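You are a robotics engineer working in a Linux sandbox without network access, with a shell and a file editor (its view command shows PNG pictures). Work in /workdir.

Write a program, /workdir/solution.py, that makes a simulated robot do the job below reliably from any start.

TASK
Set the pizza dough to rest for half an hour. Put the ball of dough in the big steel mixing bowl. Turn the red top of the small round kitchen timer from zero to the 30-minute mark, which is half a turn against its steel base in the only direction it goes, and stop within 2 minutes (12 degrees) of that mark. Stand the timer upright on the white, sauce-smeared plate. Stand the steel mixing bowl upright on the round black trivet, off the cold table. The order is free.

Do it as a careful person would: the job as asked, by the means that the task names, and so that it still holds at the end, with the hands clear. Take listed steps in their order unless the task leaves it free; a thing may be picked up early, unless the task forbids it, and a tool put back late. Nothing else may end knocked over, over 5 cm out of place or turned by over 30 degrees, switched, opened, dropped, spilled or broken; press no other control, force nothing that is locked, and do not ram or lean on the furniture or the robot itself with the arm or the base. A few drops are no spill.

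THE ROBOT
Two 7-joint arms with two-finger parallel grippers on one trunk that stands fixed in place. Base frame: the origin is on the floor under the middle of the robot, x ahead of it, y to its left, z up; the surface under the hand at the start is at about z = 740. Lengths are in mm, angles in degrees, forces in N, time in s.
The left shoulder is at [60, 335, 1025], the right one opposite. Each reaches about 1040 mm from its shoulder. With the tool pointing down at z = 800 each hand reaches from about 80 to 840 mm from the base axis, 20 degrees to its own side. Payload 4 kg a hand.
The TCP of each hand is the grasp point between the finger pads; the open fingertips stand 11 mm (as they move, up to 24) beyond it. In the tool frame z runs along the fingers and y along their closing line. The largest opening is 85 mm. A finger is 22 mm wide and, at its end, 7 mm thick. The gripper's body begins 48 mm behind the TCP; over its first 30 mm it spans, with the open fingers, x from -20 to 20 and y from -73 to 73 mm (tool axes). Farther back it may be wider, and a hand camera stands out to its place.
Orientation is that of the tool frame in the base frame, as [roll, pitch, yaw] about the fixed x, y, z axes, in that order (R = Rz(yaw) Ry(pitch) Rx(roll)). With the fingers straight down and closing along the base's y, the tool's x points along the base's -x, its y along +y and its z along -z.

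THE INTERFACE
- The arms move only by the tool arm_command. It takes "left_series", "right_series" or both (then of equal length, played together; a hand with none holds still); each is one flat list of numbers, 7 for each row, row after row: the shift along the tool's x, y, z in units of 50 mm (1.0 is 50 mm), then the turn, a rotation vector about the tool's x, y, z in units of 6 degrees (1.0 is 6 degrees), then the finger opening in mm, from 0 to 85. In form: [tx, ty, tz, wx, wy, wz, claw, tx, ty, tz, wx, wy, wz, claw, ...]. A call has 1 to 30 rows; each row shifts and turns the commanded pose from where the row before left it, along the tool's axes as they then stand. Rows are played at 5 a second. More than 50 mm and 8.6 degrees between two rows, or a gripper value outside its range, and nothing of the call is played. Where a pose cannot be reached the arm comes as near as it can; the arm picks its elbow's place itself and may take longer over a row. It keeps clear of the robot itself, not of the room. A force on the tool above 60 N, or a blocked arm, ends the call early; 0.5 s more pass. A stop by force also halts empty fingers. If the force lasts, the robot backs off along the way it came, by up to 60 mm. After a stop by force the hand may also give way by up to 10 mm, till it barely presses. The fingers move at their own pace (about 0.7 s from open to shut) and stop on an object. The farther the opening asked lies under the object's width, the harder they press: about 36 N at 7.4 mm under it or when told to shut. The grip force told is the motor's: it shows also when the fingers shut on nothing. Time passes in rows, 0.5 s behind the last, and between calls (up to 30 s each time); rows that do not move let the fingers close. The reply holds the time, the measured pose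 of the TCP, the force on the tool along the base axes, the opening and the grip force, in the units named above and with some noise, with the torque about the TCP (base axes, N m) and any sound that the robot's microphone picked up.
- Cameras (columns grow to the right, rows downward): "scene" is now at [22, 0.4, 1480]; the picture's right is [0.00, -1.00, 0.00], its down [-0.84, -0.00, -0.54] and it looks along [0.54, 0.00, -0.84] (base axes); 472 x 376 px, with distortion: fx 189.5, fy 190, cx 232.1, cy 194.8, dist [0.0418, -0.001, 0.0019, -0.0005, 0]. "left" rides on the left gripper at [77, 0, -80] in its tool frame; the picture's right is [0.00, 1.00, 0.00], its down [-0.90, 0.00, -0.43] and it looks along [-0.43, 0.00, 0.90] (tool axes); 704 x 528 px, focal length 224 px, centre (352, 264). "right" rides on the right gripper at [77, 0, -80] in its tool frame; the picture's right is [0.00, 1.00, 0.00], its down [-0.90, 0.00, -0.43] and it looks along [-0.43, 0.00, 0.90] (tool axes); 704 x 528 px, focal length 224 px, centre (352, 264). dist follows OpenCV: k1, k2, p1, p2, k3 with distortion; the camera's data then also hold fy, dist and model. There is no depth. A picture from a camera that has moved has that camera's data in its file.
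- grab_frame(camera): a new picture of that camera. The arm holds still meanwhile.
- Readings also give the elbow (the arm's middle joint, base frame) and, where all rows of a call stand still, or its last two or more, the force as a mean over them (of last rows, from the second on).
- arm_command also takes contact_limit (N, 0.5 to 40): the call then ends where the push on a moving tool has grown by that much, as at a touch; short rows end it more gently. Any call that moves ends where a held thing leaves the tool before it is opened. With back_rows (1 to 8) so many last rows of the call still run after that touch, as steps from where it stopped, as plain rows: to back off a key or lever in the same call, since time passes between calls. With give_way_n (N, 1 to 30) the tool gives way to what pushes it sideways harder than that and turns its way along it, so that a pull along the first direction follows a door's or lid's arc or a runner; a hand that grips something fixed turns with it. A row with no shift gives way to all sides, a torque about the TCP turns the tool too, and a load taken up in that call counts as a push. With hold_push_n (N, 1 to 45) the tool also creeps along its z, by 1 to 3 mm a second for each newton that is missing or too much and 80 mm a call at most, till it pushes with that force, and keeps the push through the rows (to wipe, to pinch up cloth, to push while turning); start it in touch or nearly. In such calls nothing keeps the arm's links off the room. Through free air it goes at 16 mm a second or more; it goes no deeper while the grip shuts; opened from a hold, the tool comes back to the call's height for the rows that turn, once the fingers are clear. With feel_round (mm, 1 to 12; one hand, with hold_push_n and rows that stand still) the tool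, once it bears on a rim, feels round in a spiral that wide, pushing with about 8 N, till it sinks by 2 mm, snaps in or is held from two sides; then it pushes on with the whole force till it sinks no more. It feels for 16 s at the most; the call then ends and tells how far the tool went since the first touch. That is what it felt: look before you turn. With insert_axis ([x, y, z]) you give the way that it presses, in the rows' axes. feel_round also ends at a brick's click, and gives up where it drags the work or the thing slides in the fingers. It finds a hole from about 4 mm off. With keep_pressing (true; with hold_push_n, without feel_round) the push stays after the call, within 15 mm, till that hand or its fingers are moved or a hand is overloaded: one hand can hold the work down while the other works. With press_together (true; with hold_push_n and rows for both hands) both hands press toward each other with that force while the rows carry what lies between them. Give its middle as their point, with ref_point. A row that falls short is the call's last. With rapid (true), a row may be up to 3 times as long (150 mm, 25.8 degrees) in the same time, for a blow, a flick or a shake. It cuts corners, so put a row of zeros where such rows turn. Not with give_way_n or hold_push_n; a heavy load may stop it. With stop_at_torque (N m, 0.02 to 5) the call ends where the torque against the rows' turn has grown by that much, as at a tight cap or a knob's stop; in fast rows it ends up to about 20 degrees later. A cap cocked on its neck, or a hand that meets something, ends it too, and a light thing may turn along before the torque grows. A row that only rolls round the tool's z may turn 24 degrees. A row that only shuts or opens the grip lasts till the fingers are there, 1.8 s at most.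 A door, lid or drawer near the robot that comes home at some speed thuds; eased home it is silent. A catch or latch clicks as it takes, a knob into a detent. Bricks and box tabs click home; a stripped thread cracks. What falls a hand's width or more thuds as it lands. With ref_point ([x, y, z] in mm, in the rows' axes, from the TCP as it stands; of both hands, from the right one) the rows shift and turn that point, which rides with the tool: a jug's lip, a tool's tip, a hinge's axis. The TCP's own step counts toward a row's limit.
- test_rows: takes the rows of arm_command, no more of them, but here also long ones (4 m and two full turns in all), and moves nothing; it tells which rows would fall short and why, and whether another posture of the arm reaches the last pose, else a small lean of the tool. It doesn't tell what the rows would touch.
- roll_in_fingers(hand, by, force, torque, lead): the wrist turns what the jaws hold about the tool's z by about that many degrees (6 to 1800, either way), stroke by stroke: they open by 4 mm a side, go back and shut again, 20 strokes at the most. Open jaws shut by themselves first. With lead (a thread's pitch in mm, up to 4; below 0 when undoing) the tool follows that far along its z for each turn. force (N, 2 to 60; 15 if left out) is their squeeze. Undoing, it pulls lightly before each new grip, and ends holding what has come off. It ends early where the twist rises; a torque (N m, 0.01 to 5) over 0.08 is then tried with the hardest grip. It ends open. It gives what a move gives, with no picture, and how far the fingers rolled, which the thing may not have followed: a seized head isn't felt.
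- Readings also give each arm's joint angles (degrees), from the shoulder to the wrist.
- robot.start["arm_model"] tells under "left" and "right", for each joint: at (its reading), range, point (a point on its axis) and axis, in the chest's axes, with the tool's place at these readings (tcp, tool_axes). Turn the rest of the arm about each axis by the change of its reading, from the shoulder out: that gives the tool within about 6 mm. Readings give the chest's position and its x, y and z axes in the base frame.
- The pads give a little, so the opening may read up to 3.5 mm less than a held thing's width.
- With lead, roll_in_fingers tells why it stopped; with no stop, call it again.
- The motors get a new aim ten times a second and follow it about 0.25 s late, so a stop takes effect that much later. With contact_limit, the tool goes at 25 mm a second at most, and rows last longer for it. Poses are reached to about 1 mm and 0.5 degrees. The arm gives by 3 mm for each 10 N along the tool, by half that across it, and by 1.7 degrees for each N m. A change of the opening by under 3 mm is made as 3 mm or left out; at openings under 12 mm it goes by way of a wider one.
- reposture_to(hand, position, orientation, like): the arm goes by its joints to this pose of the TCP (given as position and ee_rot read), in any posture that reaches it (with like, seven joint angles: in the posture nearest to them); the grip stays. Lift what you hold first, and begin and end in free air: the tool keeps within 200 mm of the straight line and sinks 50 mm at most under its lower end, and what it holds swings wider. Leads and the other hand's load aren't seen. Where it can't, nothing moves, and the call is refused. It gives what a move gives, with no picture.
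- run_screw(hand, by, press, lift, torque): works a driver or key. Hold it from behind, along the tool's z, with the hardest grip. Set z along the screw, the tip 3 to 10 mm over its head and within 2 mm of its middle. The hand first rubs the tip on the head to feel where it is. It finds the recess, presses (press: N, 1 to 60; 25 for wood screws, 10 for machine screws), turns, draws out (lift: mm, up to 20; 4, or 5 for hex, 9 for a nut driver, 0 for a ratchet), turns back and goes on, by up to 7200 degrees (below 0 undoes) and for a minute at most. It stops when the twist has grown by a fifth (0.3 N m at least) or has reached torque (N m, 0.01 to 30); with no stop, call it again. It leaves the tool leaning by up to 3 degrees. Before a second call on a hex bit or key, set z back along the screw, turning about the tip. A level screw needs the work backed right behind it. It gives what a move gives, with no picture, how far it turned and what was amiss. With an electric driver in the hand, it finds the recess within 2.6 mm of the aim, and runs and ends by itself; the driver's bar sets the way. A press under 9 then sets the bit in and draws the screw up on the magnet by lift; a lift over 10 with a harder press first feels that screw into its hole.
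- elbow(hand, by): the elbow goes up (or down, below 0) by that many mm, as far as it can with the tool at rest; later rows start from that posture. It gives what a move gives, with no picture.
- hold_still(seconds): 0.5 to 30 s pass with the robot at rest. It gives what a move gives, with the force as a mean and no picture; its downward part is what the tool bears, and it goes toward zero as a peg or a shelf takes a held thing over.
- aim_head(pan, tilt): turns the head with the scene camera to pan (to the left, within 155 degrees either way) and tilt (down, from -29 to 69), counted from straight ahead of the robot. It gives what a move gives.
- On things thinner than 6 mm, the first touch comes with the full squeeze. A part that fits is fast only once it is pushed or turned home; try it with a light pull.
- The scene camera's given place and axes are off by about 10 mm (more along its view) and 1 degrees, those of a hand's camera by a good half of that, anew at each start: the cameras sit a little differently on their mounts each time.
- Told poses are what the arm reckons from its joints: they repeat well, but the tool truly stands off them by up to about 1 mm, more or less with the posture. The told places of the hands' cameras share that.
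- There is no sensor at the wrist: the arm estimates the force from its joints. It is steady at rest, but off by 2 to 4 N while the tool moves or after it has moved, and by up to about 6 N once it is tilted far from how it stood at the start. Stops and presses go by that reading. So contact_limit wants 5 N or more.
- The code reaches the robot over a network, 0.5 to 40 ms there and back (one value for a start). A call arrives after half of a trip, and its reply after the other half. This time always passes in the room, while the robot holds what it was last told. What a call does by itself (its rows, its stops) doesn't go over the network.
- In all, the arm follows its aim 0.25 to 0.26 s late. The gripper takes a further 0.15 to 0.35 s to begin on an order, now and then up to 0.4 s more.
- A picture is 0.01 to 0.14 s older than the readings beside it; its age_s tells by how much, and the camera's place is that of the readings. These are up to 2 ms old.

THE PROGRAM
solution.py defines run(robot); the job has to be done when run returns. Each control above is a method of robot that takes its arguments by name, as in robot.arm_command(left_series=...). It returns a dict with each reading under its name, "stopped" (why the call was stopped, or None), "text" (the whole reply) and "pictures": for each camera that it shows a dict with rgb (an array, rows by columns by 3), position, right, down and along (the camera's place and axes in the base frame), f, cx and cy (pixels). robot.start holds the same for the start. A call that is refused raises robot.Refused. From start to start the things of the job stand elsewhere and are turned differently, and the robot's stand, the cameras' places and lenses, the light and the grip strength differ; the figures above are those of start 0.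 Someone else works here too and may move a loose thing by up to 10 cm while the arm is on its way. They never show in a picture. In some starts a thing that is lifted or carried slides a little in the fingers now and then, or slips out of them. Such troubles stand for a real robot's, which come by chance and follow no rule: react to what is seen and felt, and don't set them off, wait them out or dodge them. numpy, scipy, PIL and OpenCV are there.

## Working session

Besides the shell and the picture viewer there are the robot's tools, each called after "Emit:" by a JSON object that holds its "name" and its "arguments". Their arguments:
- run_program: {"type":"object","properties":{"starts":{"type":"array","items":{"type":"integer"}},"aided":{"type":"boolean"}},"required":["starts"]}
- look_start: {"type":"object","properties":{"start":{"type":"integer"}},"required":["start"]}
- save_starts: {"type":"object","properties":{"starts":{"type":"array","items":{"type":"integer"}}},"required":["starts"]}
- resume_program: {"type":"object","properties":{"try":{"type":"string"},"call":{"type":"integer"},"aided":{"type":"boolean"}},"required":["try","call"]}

Start 0 reads:
clock: 0.0
left_position: [404.1, 219.2, 1151.7]
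left_ee_rot: [-180.0, 0.0, 180.0]
left_ft_force: [0.0, 0.0, 0.0]
left_wrist_torque: [0.0, 0.0, 0.0]
left_finger_gap: 85.1
left_grasp_force: 0.1
left_joint angles: [-2.5, 7.7, -23.9, 79.5, 3.1, 93.4, 159.0]
left_elbow: [114.0, 337.9, 1442.0]
right_position: [414.0, -200.5, 1109.7]
right_ee_rot: [-180.0, 0.0, -180.0]
right_ft_force: [0.0, 0.0, 0.0]
right_wrist_torque: [0.0, 0.0, 0.0]
right_finger_gap: 85.1
right_grasp_force: 0.0
right_joint angles: [-30.9, 22.1, -74.3, 83.8, 21.2, 89.9, 137.7]
right_elbow: [186.3, -417.1, 1416.9]
chest position: [-0.1, 0.1, 1024.7]
chest axes: [[1.0, 0.0, 0.0], [0.0, 1.0, 0.0], [0.0, 0.0, 1.0]]
head pan, tilt: [0.3, 57.2]
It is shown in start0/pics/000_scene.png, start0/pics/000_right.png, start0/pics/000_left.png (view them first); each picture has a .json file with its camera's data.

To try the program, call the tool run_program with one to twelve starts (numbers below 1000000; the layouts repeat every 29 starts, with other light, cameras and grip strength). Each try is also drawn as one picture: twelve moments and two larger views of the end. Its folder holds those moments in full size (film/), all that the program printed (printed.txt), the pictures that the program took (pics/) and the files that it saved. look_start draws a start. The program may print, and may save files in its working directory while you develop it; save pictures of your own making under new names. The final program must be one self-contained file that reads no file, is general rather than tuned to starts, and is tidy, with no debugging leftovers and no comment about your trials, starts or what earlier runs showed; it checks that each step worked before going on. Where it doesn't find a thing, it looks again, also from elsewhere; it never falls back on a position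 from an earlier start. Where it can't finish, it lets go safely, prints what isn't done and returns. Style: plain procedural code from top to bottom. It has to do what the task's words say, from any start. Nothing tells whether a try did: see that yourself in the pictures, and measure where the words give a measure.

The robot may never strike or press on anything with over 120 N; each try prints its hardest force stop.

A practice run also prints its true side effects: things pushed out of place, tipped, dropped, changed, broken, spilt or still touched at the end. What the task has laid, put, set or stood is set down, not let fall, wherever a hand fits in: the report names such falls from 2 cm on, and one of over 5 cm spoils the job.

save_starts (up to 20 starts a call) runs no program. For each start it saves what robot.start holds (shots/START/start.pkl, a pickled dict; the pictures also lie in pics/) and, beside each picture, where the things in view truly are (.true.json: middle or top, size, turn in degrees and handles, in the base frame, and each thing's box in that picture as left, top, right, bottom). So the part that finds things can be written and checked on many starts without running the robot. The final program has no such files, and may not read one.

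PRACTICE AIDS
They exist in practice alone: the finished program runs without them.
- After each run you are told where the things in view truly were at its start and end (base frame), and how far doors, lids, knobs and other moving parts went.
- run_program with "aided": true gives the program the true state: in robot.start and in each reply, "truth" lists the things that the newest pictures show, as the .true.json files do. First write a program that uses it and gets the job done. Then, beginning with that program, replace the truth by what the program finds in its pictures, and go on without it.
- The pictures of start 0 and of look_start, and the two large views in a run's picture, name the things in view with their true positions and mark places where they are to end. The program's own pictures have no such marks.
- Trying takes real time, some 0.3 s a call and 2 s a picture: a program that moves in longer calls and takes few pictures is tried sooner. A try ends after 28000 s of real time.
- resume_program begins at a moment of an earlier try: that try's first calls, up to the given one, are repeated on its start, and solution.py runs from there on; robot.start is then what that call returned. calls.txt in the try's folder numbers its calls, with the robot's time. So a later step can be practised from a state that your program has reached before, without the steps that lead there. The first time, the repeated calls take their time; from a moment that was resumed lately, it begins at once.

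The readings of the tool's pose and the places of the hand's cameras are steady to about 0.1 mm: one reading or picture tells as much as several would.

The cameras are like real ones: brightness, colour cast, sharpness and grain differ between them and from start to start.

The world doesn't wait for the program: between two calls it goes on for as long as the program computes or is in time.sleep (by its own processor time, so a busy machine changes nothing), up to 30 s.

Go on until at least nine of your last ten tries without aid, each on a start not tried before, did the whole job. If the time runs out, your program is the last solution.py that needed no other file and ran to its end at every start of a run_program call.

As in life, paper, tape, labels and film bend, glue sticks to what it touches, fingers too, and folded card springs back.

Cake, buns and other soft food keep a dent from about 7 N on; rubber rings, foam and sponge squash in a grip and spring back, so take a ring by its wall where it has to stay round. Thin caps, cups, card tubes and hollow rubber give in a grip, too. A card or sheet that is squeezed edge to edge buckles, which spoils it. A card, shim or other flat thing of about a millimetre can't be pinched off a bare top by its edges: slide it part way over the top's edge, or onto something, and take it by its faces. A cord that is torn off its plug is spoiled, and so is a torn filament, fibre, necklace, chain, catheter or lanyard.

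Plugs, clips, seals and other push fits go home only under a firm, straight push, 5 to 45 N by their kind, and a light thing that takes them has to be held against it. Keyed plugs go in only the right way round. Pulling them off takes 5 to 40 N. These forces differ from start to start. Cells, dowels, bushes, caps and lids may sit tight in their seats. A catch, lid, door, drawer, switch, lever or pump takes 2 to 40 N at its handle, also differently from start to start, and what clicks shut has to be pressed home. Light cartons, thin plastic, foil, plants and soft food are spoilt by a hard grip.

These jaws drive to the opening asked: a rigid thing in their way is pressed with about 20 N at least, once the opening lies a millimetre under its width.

```bash
cd /workdir; ls -laR . | head -50; cat start0/pics/*.json; nproc; free -g; python3 -c "import cv2, scipy, numpy; print(cv2.__version__, scipy.__version__, numpy.__version__)"
```

```text
.:
total 16
drwxr-xr-x  4 agent agent 4096 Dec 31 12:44 .
drwxr-xr-x 22 root  root  4096 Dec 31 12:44 ..
drwxr-xr-x  2 agent agent 4096 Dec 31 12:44 pics
drwxr-xr-x  3 agent agent 4096 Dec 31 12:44 start0

./pics:
total 8
drwxr-xr-x 2 agent agent 4096 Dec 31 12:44 .
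drwxr-xr-x 4 agent agent 4096 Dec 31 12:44 ..

./start0:
total 12
drwxr-xr-x 3 agent agent 4096 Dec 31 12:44 .
drwxr-xr-x 4 agent agent 4096 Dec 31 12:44 ..
drwxr-xr-x 2 agent agent 4096 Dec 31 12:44 pics

./start0/pics:
total 1372
drwxr-xr-x 2 agent agent   4096 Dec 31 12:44 .
drwxr-xr-x 3 agent agent   4096 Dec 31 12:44 ..
-rw-r--r-- 1 agent agent    192 Jan  1  1970 000_left.json
-rw-r--r-- 1 agent agent 589387 Jan  1  1970 000_left.png
-rw-r--r-- 1 agent agent    190 Jan  1  1970 000_right.json
-rw-r--r-- 1 agent agent 484009 Jan  1  1970 000_right.png
-rw-r--r-- 1 agent agent    267 Jan  1  1970 000_scene.json
-rw-r--r-- 1 agent agent 306795 Jan  1  1970 000_scene.png
{"position": [327.2, 219.4, 1231.3], "right": [0.0012, 1.0, 0.0002], "down": [0.9033, -0.0011, 0.429], "along": [0.429, -0.0004, -0.9033], "f": 224.4, "cx": 352.0, "cy": 264.0, "age_s": 0.024}{"position": [336.6, -201.1, 1189.8], "right": [0.0012, 1.0, 0.0005], "down": [0.9033, -0.0013, 0.429], "along": [0.429, -0.0, -0.9033], "f": 224.4, "cx": 352.0, "cy": 264.0, "age_s": 0.048}{"position": [22.0, 0.4, 1480.0], "right": [0.0047, -1.0, 0.0], "down": [-0.8406, -0.004, -0.5416], "along": [0.5416, 0.0026, -0.8406], "f": 189.5, "cx": 232.1, "cy": 194.8, "fy": 190.0, "dist": [0.0418, -0.001, 0.0019, -0.0005, 0], "model": "radial", "age_s": 0.022}2
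               total        used        free      shared  buff/cache   available
Mem:               3           0           3           0           0           3
Swap:              0           0           0
4.12.0 1.16.1 2.3.5
```

View /workdir/start0/pics/000_scene.png

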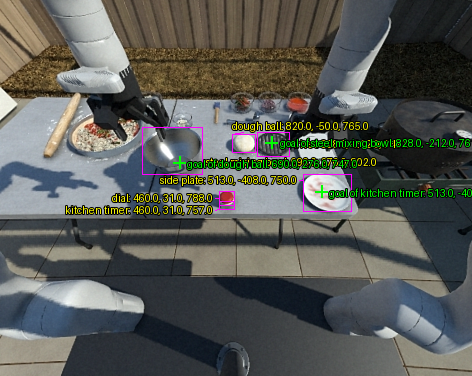

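View /workdir/start0/pics/000_right.png

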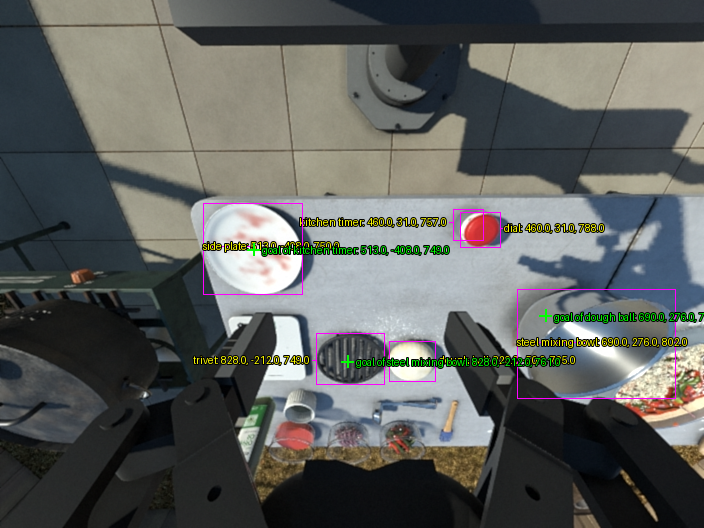

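View /workdir/start0/pics/000_left.png

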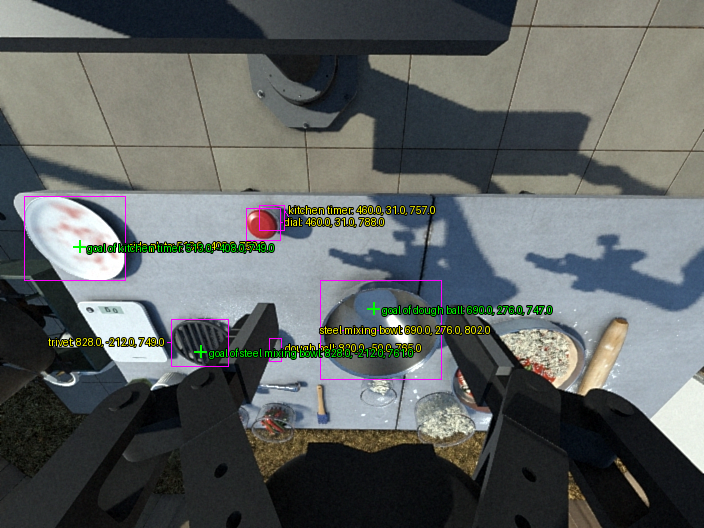

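Emit:
{"name": "save_starts", "arguments": {"starts": [0,1,2,3,4,5,6,7,8,9,10,11,12,13,14,15,16,17,18,19]}}

```text
shots/0: start.pkl, pics/000_scene.true.json, pics/000_right.true.json, pics/000_left.true.json
shots/1: start.pkl, pics/000_scene.true.json, pics/000_right.true.json, pics/000_left.true.json
shots/2: start.pkl, pics/000_scene.true.json, pics/000_right.true.json, pics/000_left.true.json
shots/3: start.pkl, pics/000_scene.true.json, pics/000_right.true.json, pics/000_left.true.json
shots/4: start.pkl, pics/000_scene.true.json, pics/000_right.true.json, pics/000_left.true.json
shots/5: start.pkl, pics/000_scene.true.json, pics/000_right.true.json, pics/000_left.true.json
shots/6: start.pkl, pics/000_scene.true.json, pics/000_right.true.json, pics/000_left.true.json
shots/7: start.pkl, pics/000_scene.true.json, pics/000_right.true.json, pics/000_left.true.json
shots/8: start.pkl, pics/000_scene.true.json, pics/000_right.true.json, pics/000_left.true.json
shots/9: start.pkl, pics/000_scene.true.json, pics/000_right.true.json, pics/000_left.true.json
shots/10: start.pkl, pics/000_scene.true.json, pics/000_right.true.json, pics/000_left.true.json
shots/11: start.pkl, pics/000_scene.true.json, pics/000_right.true.json, pics/000_left.true.json
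shots/12: start.pkl, pics/000_scene.true.json, pics/000_right.true.json, pics/000_left.true.json
shots/13: start.pkl, pics/000_scene.true.json, pics/000_right.true.json, pics/000_left.true.json
shots/14: start.pkl, pics/000_scene.true.json, pics/000_right.true.json, pics/000_left.true.json
shots/15: start.pkl, pics/000_scene.true.json, pics/000_right.true.json, pics/000_left.true.json
shots/16: start.pkl, pics/000_scene.true.json, pics/000_right.true.json, pics/000_left.true.json
shots/17: start.pkl, pics/000_scene.true.json, pics/000_right.true.json, pics/000_left.true.json
shots/18: start.pkl, pics/000_scene.true.json, pics/000_right.true.json, pics/000_left.true.json
shots/19: start.pkl, pics/000_scene.true.json, pics/000_right.true.json, pics/000_left.true.json
```

Emit:
{"name": "save_starts", "arguments": {"starts": [20,21,22,23,24,25,26,27,28,29,30,31,32,33,34,35,36,37,38,39]}}

```text
shots/20: start.pkl, pics/000_scene.true.json, pics/000_right.true.json, pics/000_left.true.json
shots/21: start.pkl, pics/000_scene.true.json, pics/000_right.true.json, pics/000_left.true.json
shots/22: start.pkl, pics/000_scene.true.json, pics/000_right.true.json, pics/000_left.true.json
shots/23: start.pkl, pics/000_scene.true.json, pics/000_right.true.json, pics/000_left.true.json
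shots/24: start.pkl, pics/000_scene.true.json, pics/000_right.true.json, pics/000_left.true.json
shots/25: start.pkl, pics/000_scene.true.json, pics/000_right.true.json, pics/000_left.true.json
shots/26: start.pkl, pics/000_scene.true.json, pics/000_right.true.json, pics/000_left.true.json
shots/27: start.pkl, pics/000_scene.true.json, pics/000_right.true.json, pics/000_left.true.json
shots/28: start.pkl, pics/000_scene.true.json, pics/000_right.true.json, pics/000_left.true.json
shots/29: start.pkl, pics/000_scene.true.json, pics/000_right.true.json, pics/000_left.true.json
shots/30: start.pkl, pics/000_scene.true.json, pics/000_right.true.json, pics/000_left.true.json
shots/31: start.pkl, pics/000_scene.true.json, pics/000_right.true.json, pics/000_left.true.json
shots/32: start.pkl, pics/000_scene.true.json, pics/000_right.true.json, pics/000_left.true.json
shots/33: start.pkl, pics/000_scene.true.json, pics/000_right.true.json, pics/000_left.true.json
shots/34: start.pkl, pics/000_scene.true.json, pics/000_right.true.json, pics/000_left.true.json
shots/35: start.pkl, pics/000_scene.true.json, pics/000_right.true.json, pics/000_left.true.json
shots/36: start.pkl, pics/000_scene.true.json, pics/000_right.true.json, pics/000_left.true.json
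shots/37: start.pkl, pics/000_scene.true.json, pics/000_right.true.json, pics/000_left.true.json
shots/38: start.pkl, pics/000_scene.true.json, pics/000_right.true.json, pics/000_left.true.json
shots/39: start.pkl, pics/000_scene.true.json, pics/000_right.true.json, pics/000_left.true.json
```

```bash
cd /workdir; ls -la shots/0 shots/0/pics; cat shots/0/pics/000_scene.true.json; echo; python3 -c "
import pickle
d=pickle.load(open('shots/0/start.pkl','rb'))
for k,v in d.items():
    if k=='pictures':
        for c,p in v.items(): print(c,{a:(b if a!='rgb' else b.shape) for a,b in p.items()})
    else: print(k,repr(v))
"
```

```text
shots/0:
total 2716
drwxr-xr-x  3 agent agent    4096 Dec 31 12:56 .
drwxr-xr-x 42 agent agent    4096 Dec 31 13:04 ..
drwxr-xr-x  2 agent agent    4096 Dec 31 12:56 pics
-rw-r--r--  1 agent agent 2767495 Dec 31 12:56 start.pkl

shots/0/pics:
total 1404
drwxr-xr-x 2 agent agent   4096 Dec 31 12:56 .
drwxr-xr-x 3 agent agent   4096 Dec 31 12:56 ..
-rw-r--r-- 1 agent agent    192 Jan  1  1970 000_left.json
-rw-r--r-- 1 agent agent 607640 Jan  1  1970 000_left.png
-rw-r--r-- 1 agent agent   1115 Jan  1  1970 000_left.true.json
-rw-r--r-- 1 agent agent    190 Jan  1  1970 000_right.json
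-rw-r--r-- 1 agent agent 489916 Jan  1  1970 000_right.png
-rw-r--r-- 1 agent agent   1116 Jan  1  1970 000_right.true.json
-rw-r--r-- 1 agent agent    267 Jan  1  1970 000_scene.json
-rw-r--r-- 1 agent agent 302794 Jan  1  1970 000_scene.png
-rw-r--r-- 1 agent agent   1116 Jan  1  1970 000_scene.true.json
{"time_s": 0.0, "things": [{"name": "dough ball", "centre": [820.0, -50.0, 765.0], "corners": [[880.0, -50.0, 763.0], [820.0, 10.0, 763.0], [760.0, -50.0, 763.0], [820.0, -110.0, 763.0]], "top_z": 797.0, "box": [232, 134, 255, 152]}, {"name": "steel mixing bowl", "centre": [690.0, 276.0, 802.0], "size": [260.0, 256.0, 125.0], "yaw": 62.0, "tilt": 0, "foot_top_z": [740.0, 865.0], "box": [142, 127, 202, 174]}, {"name": "dial", "centre": [460.0, 31.0, 788.0], "moves": "turns", "axis": [0.0, 0.0, -1.0], "pivot": [460.0, 31.0, 779.0], "now": 0.0, "shut_open": [0.0, 355.0], "box": [219, 191, 234, 205]}, {"name": "kitchen timer", "centre": [460.0, 31.0, 757.0], "size": [62.0, 62.0, 34.0], "yaw": 78.0, "tilt": 0, "foot_top_z": [740.0, 774.0], "box": [219, 201, 234, 209]}, {"name": "side plate", "centre": [513.0, -408.0, 750.0], "size": [200.0, 197.0, 20.0], "yaw": -105.0, "tilt": 0, "foot_top_z": [740.0, 760.0], "box": [303, 174, 351, 211]}, {"name": "trivet", "centre": [828.0, -212.0, 749.0], "size": [180.0, 180.0, 18.0], "yaw": 179.0, "tilt": 0, "foot_top_z": [740.0, 758.0], "box": [257, 132, 289, 156]}]}
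stopped None
text 'clock: 0.0\nleft_position: [404.1, 219.2, 1151.7]\nleft_ee_rot: [-180.0, 0.0, 180.0]\nleft_ft_force: [0.0, 0.0, 0.0]\nleft_wrist_torque: [0.0, 0.0, 0.0]\nleft_finger_gap: 85.1\nleft_grasp_force: 0.1\nleft_joint angles: [-2.5, 7.7, -23.9, 79.5, 3.1, 93.4, 159.0]\nleft_elbow: [114.0, 337.9, 1442.0]\nright_position: [414.0, -200.5, 1109.7]\nright_ee_rot: [-180.0, 0.0, -180.0]\nright_ft_force: [0.0, 0.0, 0.0]\nright_wrist_torque: [0.0, 0.0, 0.0]\nright_finger_gap: 85.1\nright_grasp_force: 0.0\nright_joint angles: [-30.9, 22.1, -74.3, 83.8, 21.2, 89.9, 137.7]\nright_elbow: [186.3, -417.1, 1416.9]\nchest position: [-0.1, 0.1, 1024.7]\nchest axes: [[1.0, 0.0, 0.0], [0.0, 1.0, 0.0], [0.0, 0.0, 1.0]]\nhead pan, tilt: [0.3, 57.2]'
clock 0.0
left_position [404.1, 219.2, 1151.7]
left_ee_rot [-180.0, 0.0, 180.0]
left_ft_force [0.0, 0.0, 0.0]
left_wrist_torque [0.0, 0.0, 0.0]
left_finger_gap 85.1
left_grasp_force 0.1
left_joint angles [-2.5, 7.7, -23.9, 79.5, 3.1, 93.4, 159.0]
left_elbow [114.0, 337.9, 1442.0]
right_position [414.0, -200.5, 1109.7]
right_ee_rot [-180.0, 0.0, -180.0]
right_ft_force [0.0, 0.0, 0.0]
right_wrist_torque [0.0, 0.0, 0.0]
right_finger_gap 85.1
right_grasp_force 0.0
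right_joint angles [-30.9, 22.1, -74.3, 83.8, 21.2, 89.9, 137.7]
right_elbow [186.3, -417.1, 1416.9]
chest position [-0.1, 0.1, 1024.7]
chest axes [[1.0, 0.0, 0.0], [0.0, 1.0, 0.0], [0.0, 0.0, 1.0]]
head pan, tilt [0.3, 57.2]
scene {'position': array([2.20e+01, 4.00e-01, 1.48e+03]), 'right': array([ 0.0047, -1.    ,  0.    ]), 'down': array([-0.8406, -0.004 , -0.5416]), 'along': array([ 0.5416,  0.0026, -0.8406]), 'f': 189.5, 'cx': 232.1, 'cy': 194.8, 'fy': 190.0, 'dist': array([ 0.0418, -0.001 ,  0.0019, -0.0005,  0.    ]), 'model': 'radial', 'age_s': 0.022, 'rgb': (376, 472, 3)}
right {'position': array([ 336.6, -201.1, 1189.8]), 'right': array([1.2e-03, 1.0e+00, 5.0e-04]), 'down': array([ 0.9033, -0.0013,  0.429 ]), 'along': array([ 0.429 , -0.    , -0.9033]), 'f': 224.4, 'cx': 352.0, 'cy': 264.0, 'age_s': 0.048, 'rgb': (528, 704, 3)}
left {'position': array([ 327.2,  219.4, 1231.3]), 'right': array([1.2e-03, 1.0e+00, 2.0e-04]), 'down': array([ 0.9033, -0.0011,  0.429 ]), 'along': array([ 4.290e-01, -4.000e-04, -9.033e-01]), 'f': 224.4, 'cx': 352.0, 'cy': 264.0, 'age_s': 0.024, 'rgb': (528, 704, 3)}
arm_model {'left': {'at': [-2.49, 7.74, -23.95, 79.5, 3.14, 93.42, 158.96], 'range': [[-175.0, 175.0], [-126.0, 126.0], [-175.0, 175.0], [2.0, 145.0], [-175.0, 175.0], [-117.0, 117.0], [-175.0, 175.0]], 'point': [[60.0, 330.0, -128.4], [59.8, 335.4, 0.0], [87.8, 343.0, 208.5], [113.8, 338.3, 417.3], [305.6, 257.5, 430.0], [404.2, 219.3, 436.4], [404.1, 219.2, 268.9]], 'axis': [[0.0, 0.0, -1.0], [-0.0434, 0.9991, 0.0], [0.1345, 0.0058, 0.9909], [0.3621, 0.9305, -0.0547], [0.9314, -0.359, 0.0596], [0.3596, 0.9331, 0.0], [-0.0001, 0.0001, -1.0]], 'slides': [False, False, False, False, False, False, False], 'tcp': [404.1, 219.2, 126.9], 'tool_axes': [[-1.0, 0.0006, 0.0001], [0.0006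, 1.0, 0.0001], [-0.0001, 0.0001, -1.0]]}, 'right': {'at': [-30.89, 22.06, -74.32, 83.79, 21.18, 89.94, 137.68], 'range': [[-175.0, 175.0], [-126.0, 126.0], [-175.0, 175.0], [2.0, 145.0], [-175.0, 175.0], [-117.0, 117.0], [-175.0, 175.0]], 'point': [[60.0, -330.0, -128.4], [57.2, -334.6, 0.0], [121.8, -380.6, 195.0], [185.6, -416.8, 392.3], [335.8, -272.2, 394.4], [414.1, -200.8, 394.4], [414.0, -200.6, 226.9]], 'axis': [[0.0, 0.0, 1.0], [0.5134, 0.8582, 0.0], [-0.3223, 0.1928, -0.9268], [-0.627, 0.6901, 0.3615], [-0.74, -0.6726, 0.0006], [-0.6726, 0.74, 0.0002], [-0.0002, -0.0004, 1.0]], 'slides': [False, False, False, False, False, False, False], 'tcp': [414.0, -200.6, 84.9], 'tool_axes': [[-1.0, 0.0008, -0.0002], [0.0008, 1.0, 0.0004], [0.0002, 0.0004, -1.0]]}}
```

```bash
cd /workdir; cat > tl.py <<'E'
import json,pickle,glob
def truth(s):
    t={}
    for c in ('scene','left','right'):
        for th in json.load(open(f'shots/{s}/pics/000_{c}.true.json'))['things']:
            t.setdefault(th['name'],th)
    return t
def start(s): return pickle.load(open(f'shots/{s}/start.pkl','rb'))
E
python3 -c "
from tl import *
for s in range(40):
    t=truth(s); d=start(s)
    print(s, 'chest',d['chest position'],'head',d['head pan, tilt'],d['left_position'],d['right_position'], d['left_ee_rot'], [ (p['rgb'].shape[:2],p['f']) for p in d['pictures'].values()])
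    print('   ',' | '.join(f\"{n[:8]} {[int(x) for x in v['centre']]} {[int(x) for x in v.get('size',[])]} {v.get('yaw',v.get('top_z',''))}\" for n,v in sorted(t.items())))
"
python3 -c "
from tl import *
import numpy as np, cv2
for k in range(4):
    ims=[start(s)['pictures']['scene']['rgb'] for s in range(k*9,k*9+9)]
    ims=[cv2.resize(i[40:280],None,fx=1.4,fy=1.4,interpolation=cv2.INTER_CUBIC) for i in ims]
    for j,i in enumerate(ims): cv2.putText(i,str(k*9+j),(5,25),0,0.9,(255,255,0),2)
    cv2.imwrite(f'pics/m{k}.png',np.vstack([np.hstack(ims[r*3:r*3+3]) for r in range(3)])[:,:,::-1])
"
```

```text
0 chest [-0.1, 0.1, 1024.7] head [0.3, 57.2] [404.1, 219.2, 1151.7] [414.0, -200.5, 1109.7] [-180.0, 0.0, 180.0] [((376, 472), 189.5), ((528, 704), 224.4), ((528, 704), 224.4)]
    dial [460, 31, 788] []  | dough ba [820, -50, 765] [] 797.0 | kitchen  [460, 31, 757] [62, 62, 34] 78.0 | side pla [513, -408, 750] [200, 197, 20] -105.0 | steel mi [690, 276, 802] [260, 256, 125] 62.0 | trivet [828, -212, 749] [180, 180, 18] 179.0
1 chest [0.1, 0.1, 1024.8] head [1.1, 46.7] [393.3, 237.6, 1148.0] [357.1, -118.8, 1152.4] [-180.0, 0.0, 179.9] [((376, 472), 219.5), ((528, 704), 224.4), ((528, 704), 224.4)]
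    dial [607, -45, 788] []  | dough ba [820, 0, 765] [] 797.0 | kitchen  [607, -45, 757] [62, 62, 34] 24.0 | side pla [561, -339, 750] [200, 197, 20] 90.0 | steel mi [681, 279, 802] [260, 256, 125] 67.0 | trivet [842, -161, 749] [180, 180, 18] 6.0
2 chest [-0.0, -0.1, 1024.9] head [5.8, 59.2] [407.0, 214.3, 1153.4] [347.8, -143.3, 1175.9] [180.0, 0.0, -180.0] [((376, 472), 183.3), ((528, 704), 224.4), ((528, 704), 224.4)]
    dial [511, 20, 788] []  | dough ba [820, 0, 765] [] 797.0 | kitchen  [511, 20, 757] [62, 62, 34] 170.0 | side pla [507, -257, 750] [200, 197, 20] -153.0 | steel mi [715, 293, 802] [260, 256, 125] 63.0 | trivet [800, -180, 749] [180, 180, 18] -90.0
3 chest [0.3, -0.1, 1024.8] head [2.5, 54.7] [420.8, 186.1, 1116.2] [359.1, -110.3, 1170.2] [-180.0, 0.0, -180.0] [((376, 472), 217.0), ((528, 704), 224.4), ((528, 704), 224.4)]
    dial [575, -33, 788] []  | dough ba [870, 0, 765] [] 797.0 | kitchen  [575, -33, 757] [62, 62, 34] -14.0 | side pla [554, -289, 750] [200, 197, 20] 62.0 | steel mi [735, 273, 802] [260, 256, 125] -16.0 | trivet [850, -180, 749] [180, 180, 18] -90.0
4 chest [-0.0, -0.1, 1024.7] head [2.0, 48.6] [346.0, 147.5, 1170.5] [415.0, -198.2, 1144.8] [-180.0, 0.0, 180.0] [((376, 472), 239.4), ((528, 704), 224.4), ((528, 704), 224.4)]
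    dial [655, -14, 788] []  | dough ba [820, -50, 765] [] 797.0 | kitchen  [655, -14, 757] [62, 62, 34] -168.0 | side pla [539, -248, 750] [200, 197, 20] 10.0 | steel mi [745, 279, 802] [260, 256, 125] -109.0 | trivet [848, -210, 749] [180, 180, 18] -177.0
5 chest [-0.0, 0.1, 1024.8] head [-2.8, 58.8] [345.7, 147.2, 1169.9] [353.5, -129.2, 1172.4] [-179.8, 0.0, 179.9] [((376, 472), 184.8), ((528, 704), 224.4), ((528, 704), 224.4)]
    dial [594, -18, 788] []  | dough ba [770, -50, 765] [] 797.0 | kitchen  [594, -18, 757] [62, 62, 34] 135.0 | side pla [440, -364, 750] [200, 197, 20] 84.0 | steel mi [719, 242, 802] [260, 256, 125] 174.0 | trivet [750, -230, 749] [180, 180, 18] -90.0
6 chest [0.1, -0.2, 1024.7] head [-8.5, 54.3] [413.3, 200.1, 1159.5] [408.0, -211.4, 1100.1] [-179.9, 0.0, -180.0] [((376, 472), 203.0), ((528, 704), 224.4), ((528, 704), 224.4)]
    dial [591, -40, 788] []  | dough ba [870, -50, 765] [] 797.0 | kitchen  [591, -40, 757] [62, 62, 34] 104.0 | side pla [566, -295, 750] [200, 197, 20] -21.0 | steel mi [729, 226, 802] [260, 256, 125] 26.0 | trivet [850, -230, 749] [180, 180, 18] -90.0
7 chest [0.2, -0.0, 1024.6] head [-2.7, 55.1] [409.0, 210.5, 1168.3] [445.1, -114.7, 1115.1] [180.0, 0.0, 180.0] [((376, 472), 198.6), ((528, 704), 224.4), ((528, 704), 224.4)]
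    dial [463, 103, 788] []  | dough ba [820, 0, 765] [] 797.0 | kitchen  [463, 103, 757] [62, 62, 34] -108.0 | side pla [497, -208, 750] [200, 197, 20] -96.0 | steel mi [768, 270, 802] [260, 256, 125] 97.0 | trivet [789, -174, 749] [180, 180, 18] 5.0
8 chest [0.0, -0.1, 1024.9] head [-7.6, 56.0] [358.6, 114.4, 1145.2] [404.0, -220.4, 1101.4] [-180.0, 0.0, -180.0] [((376, 472), 213.2), ((528, 704), 224.4), ((528, 704), 224.4)]
    dial [592, -42, 788] []  | dough ba [770, -50, 765] [] 797.0 | kitchen  [592, -42, 757] [62, 62, 34] 170.0 | side pla [450, -245, 750] [200, 197, 20] 82.0 | steel mi [666, 198, 802] [260, 256, 125] -32.0 | trivet [750, -230, 749] [180, 180, 18] -90.0
9 chest [0.1, -0.1, 1025.0] head [-7.2, 50.9] [419.0, 188.8, 1160.5] [484.0, -247.1, 1076.6] [-180.0, 0.0, -180.0] [((376, 472), 234.7), ((528, 704), 224.4), ((528, 704), 224.4)]
    dial [521, 29, 788] []  | dough ba [820, -50, 765] [] 797.0 | kitchen  [704, -475, 759] []  | kitchen  [521, 29, 757] [62, 62, 34] -66.0 | side pla [508, -254, 750] [200, 197, 20] -129.0 | steel mi [748, 209, 802] [260, 256, 125] 176.0 | trivet [800, -230, 749] [180, 180, 18] -90.0
10 chest [-0.0, 0.1, 1024.8] head [-2.0, 49.5] [347.9, 142.6, 1159.4] [410.4, -206.8, 1169.2] [180.0, 0.0, 179.9] [((376, 472), 220.2), ((528, 704), 224.4), ((528, 704), 224.4)]
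    dial [532, -33, 788] []  | dough ba [820, 0, 765] [] 797.0 | kitchen  [532, -33, 757] [62, 62, 34] 38.0 | side pla [512, -293, 750] [200, 197, 20] 116.0 | steel mi [742, 232, 802] [260, 256, 125] -107.0 | trivet [800, -180, 749] [180, 180, 18] -90.0
11 chest [-0.0, 0.0, 1024.9] head [2.1, 54.7] [424.4, 177.7, 1089.5] [437.4, -142.0, 1088.5] [180.0, 0.0, 180.0] [((376, 472), 201.1), ((528, 704), 224.4), ((528, 704), 224.4)]
    dial [518, 49, 788] []  | dough ba [820, 0, 765] [] 797.0 | kitchen  [518, 49, 757] [62, 62, 34] -2.0 | side pla [509, -249, 750] [200, 197, 20] 10.0 | steel mi [742, 231, 802] [260, 256, 125] -105.0 | trivet [800, -180, 749] [180, 180, 18] -90.0
12 chest [-0.0, -0.0, 1024.8] head [2.5, 51.7] [490.0, 390.9, 1096.6] [364.5, -91.2, 1143.8] [179.9, 0.0, 179.9] [((376, 472), 226.7), ((528, 704), 224.4), ((528, 704), 224.4)]
    dial [513, 212, 788] []  | dough ba [870, 50, 765] [] 797.0 | kitchen  [513, 212, 757] [62, 62, 34] -91.0 | side pla [620, 25, 750] [200, 197, 20] 174.0 | steel mi [764, 311, 802] [260, 256, 125] 72.0 | trivet [850, -130, 749] [180, 180, 18] -90.0
13 chest [-0.1, 0.1, 1024.9] head [10.2, 48.9] [345.1, 148.8, 1160.8] [441.1, -129.4, 1086.9] [-180.0, -0.1, -180.0] [((376, 472), 189.1), ((528, 704), 224.4), ((528, 704), 224.4)]
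    dial [670, -20, 788] []  | dough ba [820, 0, 765] [] 797.0 | kitchen  [670, -20, 757] [62, 62, 34] 44.0 | side pla [539, -246, 750] [200, 197, 20] 71.0 | steel mi [765, 276, 802] [260, 256, 125] 176.0 | trivet [826, -158, 749] [180, 180, 18] -94.0
14 chest [0.2, 0.0, 1024.9] head [-2.1, 43.6] [418.1, 191.9, 1093.4] [350.4, -138.5, 1157.2] [-179.9, 0.1, -179.9] [((376, 472), 218.7), ((528, 704), 224.4), ((528, 704), 224.4)]
    dial [665, 28, 788] []  | dough ba [820, 50, 765] [] 797.0 | kitchen  [665, 28, 757] [62, 62, 34] 104.0 | side pla [499, -247, 750] [200, 197, 20] 87.0 | steel mi [699, 273, 802] [260, 256, 125] -7.0 | trivet [800, -130, 749] [180, 180, 18] -90.0
15 chest [0.0, -0.2, 1024.9] head [6.6, 56.3] [334.0, 171.9, 1176.2] [369.9, -68.2, 1138.6] [179.9, -0.1, 179.9] [((376, 472), 189.3), ((528, 704), 224.4), ((528, 704), 224.4)]
    dial [584, 74, 788] []  | dough ba [820, 50, 765] [] 797.0 | kitchen  [584, 74, 757] [62, 62, 34] 173.0 | side pla [531, -211, 750] [200, 197, 20] 11.0 | steel mi [695, 302, 802] [260, 256, 125] 114.0 | trivet [857, -107, 749] [180, 180, 18] -87.0
16 chest [-0.2, 0.0, 1024.7] head [1.0, 52.4] [428.3, 166.4, 1127.9] [414.6, -197.9, 1161.5] [-179.9, 0.0, 179.9] [((376, 472), 245.3), ((528, 704), 224.4), ((528, 704), 224.4)]
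    dial [597, -128, 788] []  | dough ba [820, 0, 765] [] 797.0 | kitchen  [597, -128, 757] [62, 62, 34] 154.0 | side pla [531, -330, 750] [200, 197, 20] 154.0 | steel mi [737, 281, 802] [260, 256, 125] -144.0 | trivet [800, -180, 749] [180, 180, 18] -90.0
17 chest [0.1, 0.1, 1024.9] head [-1.6, 56.2] [404.4, 218.2, 1132.4] [363.8, -95.4, 1183.7] [-179.9, 0.0, -180.0] [((376, 472), 205.5), ((528, 704), 224.4), ((528, 704), 224.4)]
    dial [482, 6, 788] []  | dough ba [770, 0, 765] [] 797.0 | kitchen  [482, 6, 757] [62, 62, 34] -132.0 | side pla [446, -265, 750] [200, 197, 20] 75.0 | steel mi [680, 275, 802] [260, 256, 125] -16.0 | trivet [774, -165, 749] [180, 180, 18] -82.0
18 chest [-0.1, 0.1, 1024.9] head [-5.7, 47.3] [412.0, 204.2, 1169.2] [439.8, -133.4, 1087.6] [-180.0, 0.0, -180.0] [((376, 472), 207.1), ((528, 704), 224.4), ((528, 704), 224.4)]
    dial [700, 11, 788] []  | dough ba [870, 0, 765] [] 797.0 | kitchen  [700, 11, 757] [62, 62, 34] 161.0 | side pla [578, -296, 750] [200, 197, 20] -177.0 | steel mi [754, 211, 802] [260, 256, 125] 178.0 | trivet [850, -180, 749] [180, 180, 18] -90.0
19 chest [0.1, -0.1, 1024.7] head [-5.6, 44.4] [356.5, 120.0, 1174.8] [437.2, -143.1, 1140.6] [-180.0, 0.0, -180.0] [((376, 472), 225.9), ((528, 704), 224.4), ((528, 704), 224.4)]
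    dial [658, -27, 788] []  | dough ba [870, -50, 765] [] 797.0 | kitchen  [658, -27, 757] [62, 62, 34] 125.0 | side pla [580, -299, 750] [200, 197, 20] -165.0 | steel mi [772, 242, 802] [260, 256, 125] -4.0 | trivet [850, -230, 749] [180, 180, 18] -90.0
20 chest [0.0, -0.1, 1024.9] head [3.5, 43.1] [432.4, 156.4, 1120.8] [358.3, -114.6, 1177.2] [180.0, 0.1, -179.9] [((376, 472), 187.8), ((528, 704), 224.4), ((528, 704), 224.4)]
    dial [543, 3, 788] []  | dough ba [820, -50, 765] [] 797.0 | kitchen  [543, 3, 757] [62, 62, 34] 18.0 | side pla [546, -390, 750] [200, 197, 20] -13.0 | steel mi [711, 273, 802] [260, 256, 125] 50.0 | trivet [800, -230, 749] [180, 180, 18] -90.0
21 chest [0.1, 0.0, 1024.9] head [-0.5, 49.0] [426.0, 173.0, 1079.9] [436.4, -146.0, 1143.0] [180.0, 0.0, 180.0] [((376, 472), 221.1), ((528, 704), 224.4), ((528, 704), 224.4)]
    dial [578, 13, 788] []  | dough ba [770, -50, 765] [] 797.0 | kitchen  [578, 13, 757] [62, 62, 34] -43.0 | side pla [497, -338, 750] [200, 197, 20] 176.0 | steel mi [635, 284, 802] [260, 256, 125] 103.0 | trivet [750, -230, 749] [180, 180, 18] -90.0
22 chest [-0.1, 0.1, 1024.9] head [-0.8, 50.9] [464.0, 282.7, 1097.5] [423.4, -180.4, 1098.5] [180.0, 0.1, 180.0] [((376, 472), 205.9), ((528, 704), 224.4), ((528, 704), 224.4)]
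    dial [514, 60, 788] []  | dough ba [820, 0, 765] [] 797.0 | kitchen  [514, 60, 757] [62, 62, 34] 108.0 | side pla [513, -356, 750] [200, 197, 20] 41.0 | steel mi [715, 251, 802] [260, 256, 125] -179.0 | trivet [800, -180, 749] [180, 180, 18] -90.0
23 chest [0.1, -0.0, 1024.6] head [-0.8, 57.7] [422.1, 181.6, 1086.2] [419.4, -190.2, 1081.9] [180.0, 0.0, 180.0] [((376, 472), 237.1), ((528, 704), 224.4), ((528, 704), 224.4)]
    dial [430, 25, 788] []  | dough ba [770, 0, 765] [] 797.0 | kitchen  [430, 25, 757] [62, 62, 34] 125.0 | side pla [478, -303, 750] [200, 197, 20] -93.0 | steel mi [689, 234, 802] [260, 256, 125] -15.0 | trivet [750, -180, 749] [180, 180, 18] -90.0
24 chest [0.1, 0.1, 1024.8] head [-1.4, 56.6] [425.7, 174.4, 1098.0] [446.5, -110.4, 1122.6] [-180.0, 0.0, -180.0] [((376, 472), 226.8), ((528, 704), 224.4), ((528, 704), 224.4)]
    dial [510, 113, 788] []  | dough ba [770, 0, 765] [] 797.0 | kitchen  [510, 113, 757] [62, 62, 34] -146.0 | side pla [470, -268, 750] [200, 197, 20] -118.0 | steel mi [747, 199, 802] [260, 256, 125] 0.0 | trivet [750, -180, 749] [180, 180, 18] -90.0
25 chest [0.1, 0.1, 1024.7] head [11.3, 58.0] [343.5, 153.8, 1171.1] [451.8, -84.9, 1081.5] [-180.0, 0.0, -180.0] [((376, 472), 215.6), ((528, 704), 224.4), ((528, 704), 224.4)]
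    dial [622, 34, 788] []  | dough ba [820, 0, 765] [] 797.0 | kitchen  [622, 34, 757] [62, 62, 34] 23.0 | side pla [504, -224, 750] [200, 197, 20] 92.0 | steel mi [675, 331, 802] [260, 256, 125] 109.0 | trivet [800, -180, 749] [180, 180, 18] -90.0
26 chest [0.1, -0.0, 1024.8] head [9.0, 41.1] [426.6, 172.5, 1096.4] [437.9, -140.0, 1124.1] [-179.9, 0.1, -180.0] [((376, 472), 181.7), ((528, 704), 224.4), ((528, 704), 224.4)]
    dial [566, 47, 788] []  | dough ba [870, -50, 765] [] 797.0 | kitchen  [566, 47, 757] [62, 62, 34] -108.0 | side pla [580, -232, 750] [200, 197, 20] -9.0 | steel mi [793, 287, 802] [260, 256, 125] 64.0 | trivet [808, -222, 749] [180, 180, 18] 83.0
27 chest [0.0, -0.0, 1025.0] head [-3.3, 54.1] [330.8, 179.8, 1180.0] [365.6, -88.1, 1138.5] [179.9, 0.0, -180.0] [((376, 472), 238.1), ((528, 704), 224.4), ((528, 704), 224.4)]
    dial [416, 45, 788] []  | dough ba [770, 0, 765] [] 797.0 | kitchen  [416, 45, 757] [62, 62, 34] 173.0 | side pla [474, -361, 750] [200, 197, 20] 114.0 | steel mi [679, 272, 802] [260, 256, 125] -109.0 | trivet [750, -180, 749] [180, 180, 18] -90.0
28 chest [0.0, -0.1, 1024.7] head [12.0, 46.0] [419.4, 188.3, 1131.3] [352.1, -133.1, 1160.7] [-179.9, 0.1, -180.0] [((376, 472), 185.5), ((528, 704), 224.4), ((528, 704), 224.4)]
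    dial [518, -24, 788] []  | dough ba [820, 0, 765] [] 797.0 | kitchen  [518, -24, 757] [62, 62, 34] -160.0 | side pla [535, -195, 750] [200, 197, 20] 170.0 | steel mi [802, 338, 802] [260, 256, 125] 88.0 | trivet [817, -162, 749] [180, 180, 18] 90.0
29 chest [0.0, 0.0, 1024.8] head [0.9, 49.9] [432.5, 156.3, 1138.7] [427.5, -170.6, 1113.9] [-180.0, 0.0, 179.9] [((376, 472), 183.3), ((528, 704), 224.4), ((528, 704), 224.4)]
    dial [460, 31, 788] []  | dough ba [820, -50, 765] [] 797.0 | kitchen  [460, 31, 757] [62, 62, 34] 78.0 | side pla [513, -408, 750] [200, 197, 20] -105.0 | steel mi [690, 276, 802] [260, 256, 125] 62.0 | trivet [828, -212, 749] [180, 180, 18] 179.0
30 chest [0.1, 0.1, 1024.8] head [-1.5, 39.1] [396.5, 232.4, 1135.4] [421.4, -184.0, 1114.8] [180.0, 0.1, -180.0] [((376, 472), 199.8), ((528, 704), 224.4), ((528, 704), 224.4)]
    dial [607, -45, 788] []  | dough ba [820, 0, 765] [] 797.0 | kitchen  [607, -45, 757] [62, 62, 34] 24.0 | side pla [561, -339, 750] [200, 197, 20] 90.0 | steel mi [681, 279, 802] [260, 256, 125] 67.0 | trivet [842, -161, 749] [180, 180, 18] 6.0
31 chest [-0.1, 0.1, 1024.9] head [-0.3, 47.3] [385.0, 252.2, 1163.8] [443.7, -121.3, 1113.6] [-179.9, 0.1, -179.9] [((376, 472), 241.9), ((528, 704), 224.4), ((528, 704), 224.4)]
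    dial [511, 20, 788] []  | dough ba [820, 0, 765] [] 797.0 | kitchen  [511, 20, 757] [62, 62, 34] 170.0 | side pla [507, -257, 750] [200, 197, 20] -153.0 | steel mi [715, 293, 802] [260, 256, 125] 63.0 | trivet [800, -180, 749] [180, 180, 18] -90.0
32 chest [0.1, -0.0, 1024.8] head [0.9, 53.0] [351.8, 134.5, 1174.8] [443.5, -121.7, 1104.6] [-180.0, 0.0, 180.0] [((376, 472), 191.2), ((528, 704), 224.4), ((528, 704), 224.4)]
    dial [575, -33, 788] []  | dough ba [870, 0, 765] [] 797.0 | kitchen  [575, -33, 757] [62, 62, 34] -15.0 | side pla [554, -289, 750] [200, 197, 20] 62.0 | steel mi [735, 273, 802] [260, 256, 125] -17.0 | trivet [850, -180, 749] [180, 180, 18] -90.0
33 chest [-0.1, 0.0, 1024.8] head [10.0, 50.8] [421.0, 184.5, 1124.5] [442.5, -123.7, 1087.4] [180.0, 0.0, -180.0] [((376, 472), 214.9), ((528, 704), 224.4), ((528, 704), 224.4)]
    dial [655, -14, 788] []  | dough ba [820, -50, 765] [] 797.0 | kitchen  [655, -14, 757] [62, 62, 34] -168.0 | side pla [539, -248, 750] [200, 197, 20] 10.0 | steel mi [745, 279, 802] [260, 256, 125] -109.0 | trivet [848, -210, 749] [180, 180, 18] -177.0
34 chest [-0.1, 0.0, 1024.8] head [-2.3, 58.9] [404.2, 219.5, 1171.4] [436.1, -144.9, 1101.7] [180.0, 0.0, -180.0] [((376, 472), 185.8), ((528, 704), 224.4), ((528, 704), 224.4)]
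    dial [594, -18, 788] []  | dough ba [770, -50, 765] [] 797.0 | kitchen  [594, -18, 757] [62, 62, 34] 135.0 | side pla [440, -364, 750] [200, 197, 20] 84.0 | steel mi [719, 242, 802] [260, 256, 125] 174.0 | trivet [750, -230, 749] [180, 180, 18] -90.0
35 chest [0.0, -0.0, 1024.7] head [0.3, 44.0] [409.8, 208.9, 1108.1] [352.0, -132.9, 1180.3] [-180.0, 0.1, 179.9] [((376, 472), 229.3), ((528, 704), 224.4), ((528, 704), 224.4)]
    dial [591, -40, 788] []  | dough ba [870, -50, 765] [] 797.0 | kitchen  [591, -40, 757] [62, 62, 34] 104.0 | side pla [566, -295, 750] [200, 197, 20] -21.0 | steel mi [729, 226, 802] [260, 256, 125] 25.0 | trivet [850, -230, 749] [180, 180, 18] -90.0
36 chest [-0.0, 0.1, 1024.9] head [-4.2, 41.7] [395.6, 234.2, 1160.1] [368.7, -75.1, 1147.9] [180.0, 0.0, -180.0] [((376, 472), 196.4), ((528, 704), 224.4), ((528, 704), 224.4)]
    dial [463, 103, 788] []  | dough ba [820, 0, 765] [] 797.0 | kitchen  [463, 103, 757] [62, 62, 34] -108.0 | side pla [497, -208, 750] [200, 197, 20] -96.0 | steel mi [768, 270, 802] [260, 256, 125] 97.0 | trivet [789, -174, 749] [180, 180, 18] 5.0
37 chest [-0.0, -0.1, 1024.9] head [-6.5, 48.1] [341.7, 155.5, 1174.5] [420.1, -186.1, 1144.5] [-180.0, -0.1, 179.8] [((376, 472), 220.0), ((528, 704), 224.4), ((528, 704), 224.4)]
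    dial [592, -42, 788] []  | dough ba [770, -50, 765] [] 797.0 | kitchen  [592, -42, 757] [62, 62, 34] 170.0 | side pla [450, -245, 750] [200, 197, 20] 82.0 | steel mi [666, 198, 802] [260, 256, 125] -32.0 | trivet [750, -230, 749] [180, 180, 18] -90.0
38 chest [0.0, 0.2, 1024.7] head [-10.1, 55.9] [429.0, 165.3, 1108.6] [350.2, -137.1, 1183.8] [-180.0, -0.1, -180.0] [((376, 472), 227.9), ((528, 704), 224.4), ((528, 704), 224.4)]
    dial [521, 29, 788] []  | dough ba [820, -50, 765] [] 797.0 | kitchen  [521, 29, 757] [62, 62, 34] -66.0 | side pla [508, -254, 750] [200, 197, 20] -129.0 | steel mi [748, 209, 802] [260, 256, 125] 176.0 | trivet [800, -230, 749] [180, 180, 18] -90.0
39 chest [-0.1, -0.1, 1024.8] head [1.8, 48.2] [397.3, 231.2, 1109.2] [432.1, -157.2, 1123.6] [180.0, 0.0, -180.0] [((376, 472), 241.5), ((528, 704), 224.4), ((528, 704), 224.4)]
    dial [532, -33, 788] []  | dough ba [820, 0, 765] [] 797.0 | kitchen  [532, -33, 757] [62, 62, 34] 38.0 | side pla [512, -293, 750] [200, 197, 20] 116.0 | steel mi [742, 232, 802] [260, 256, 125] -107.0 | trivet [800, -180, 749] [180, 180, 18] -90.0
```

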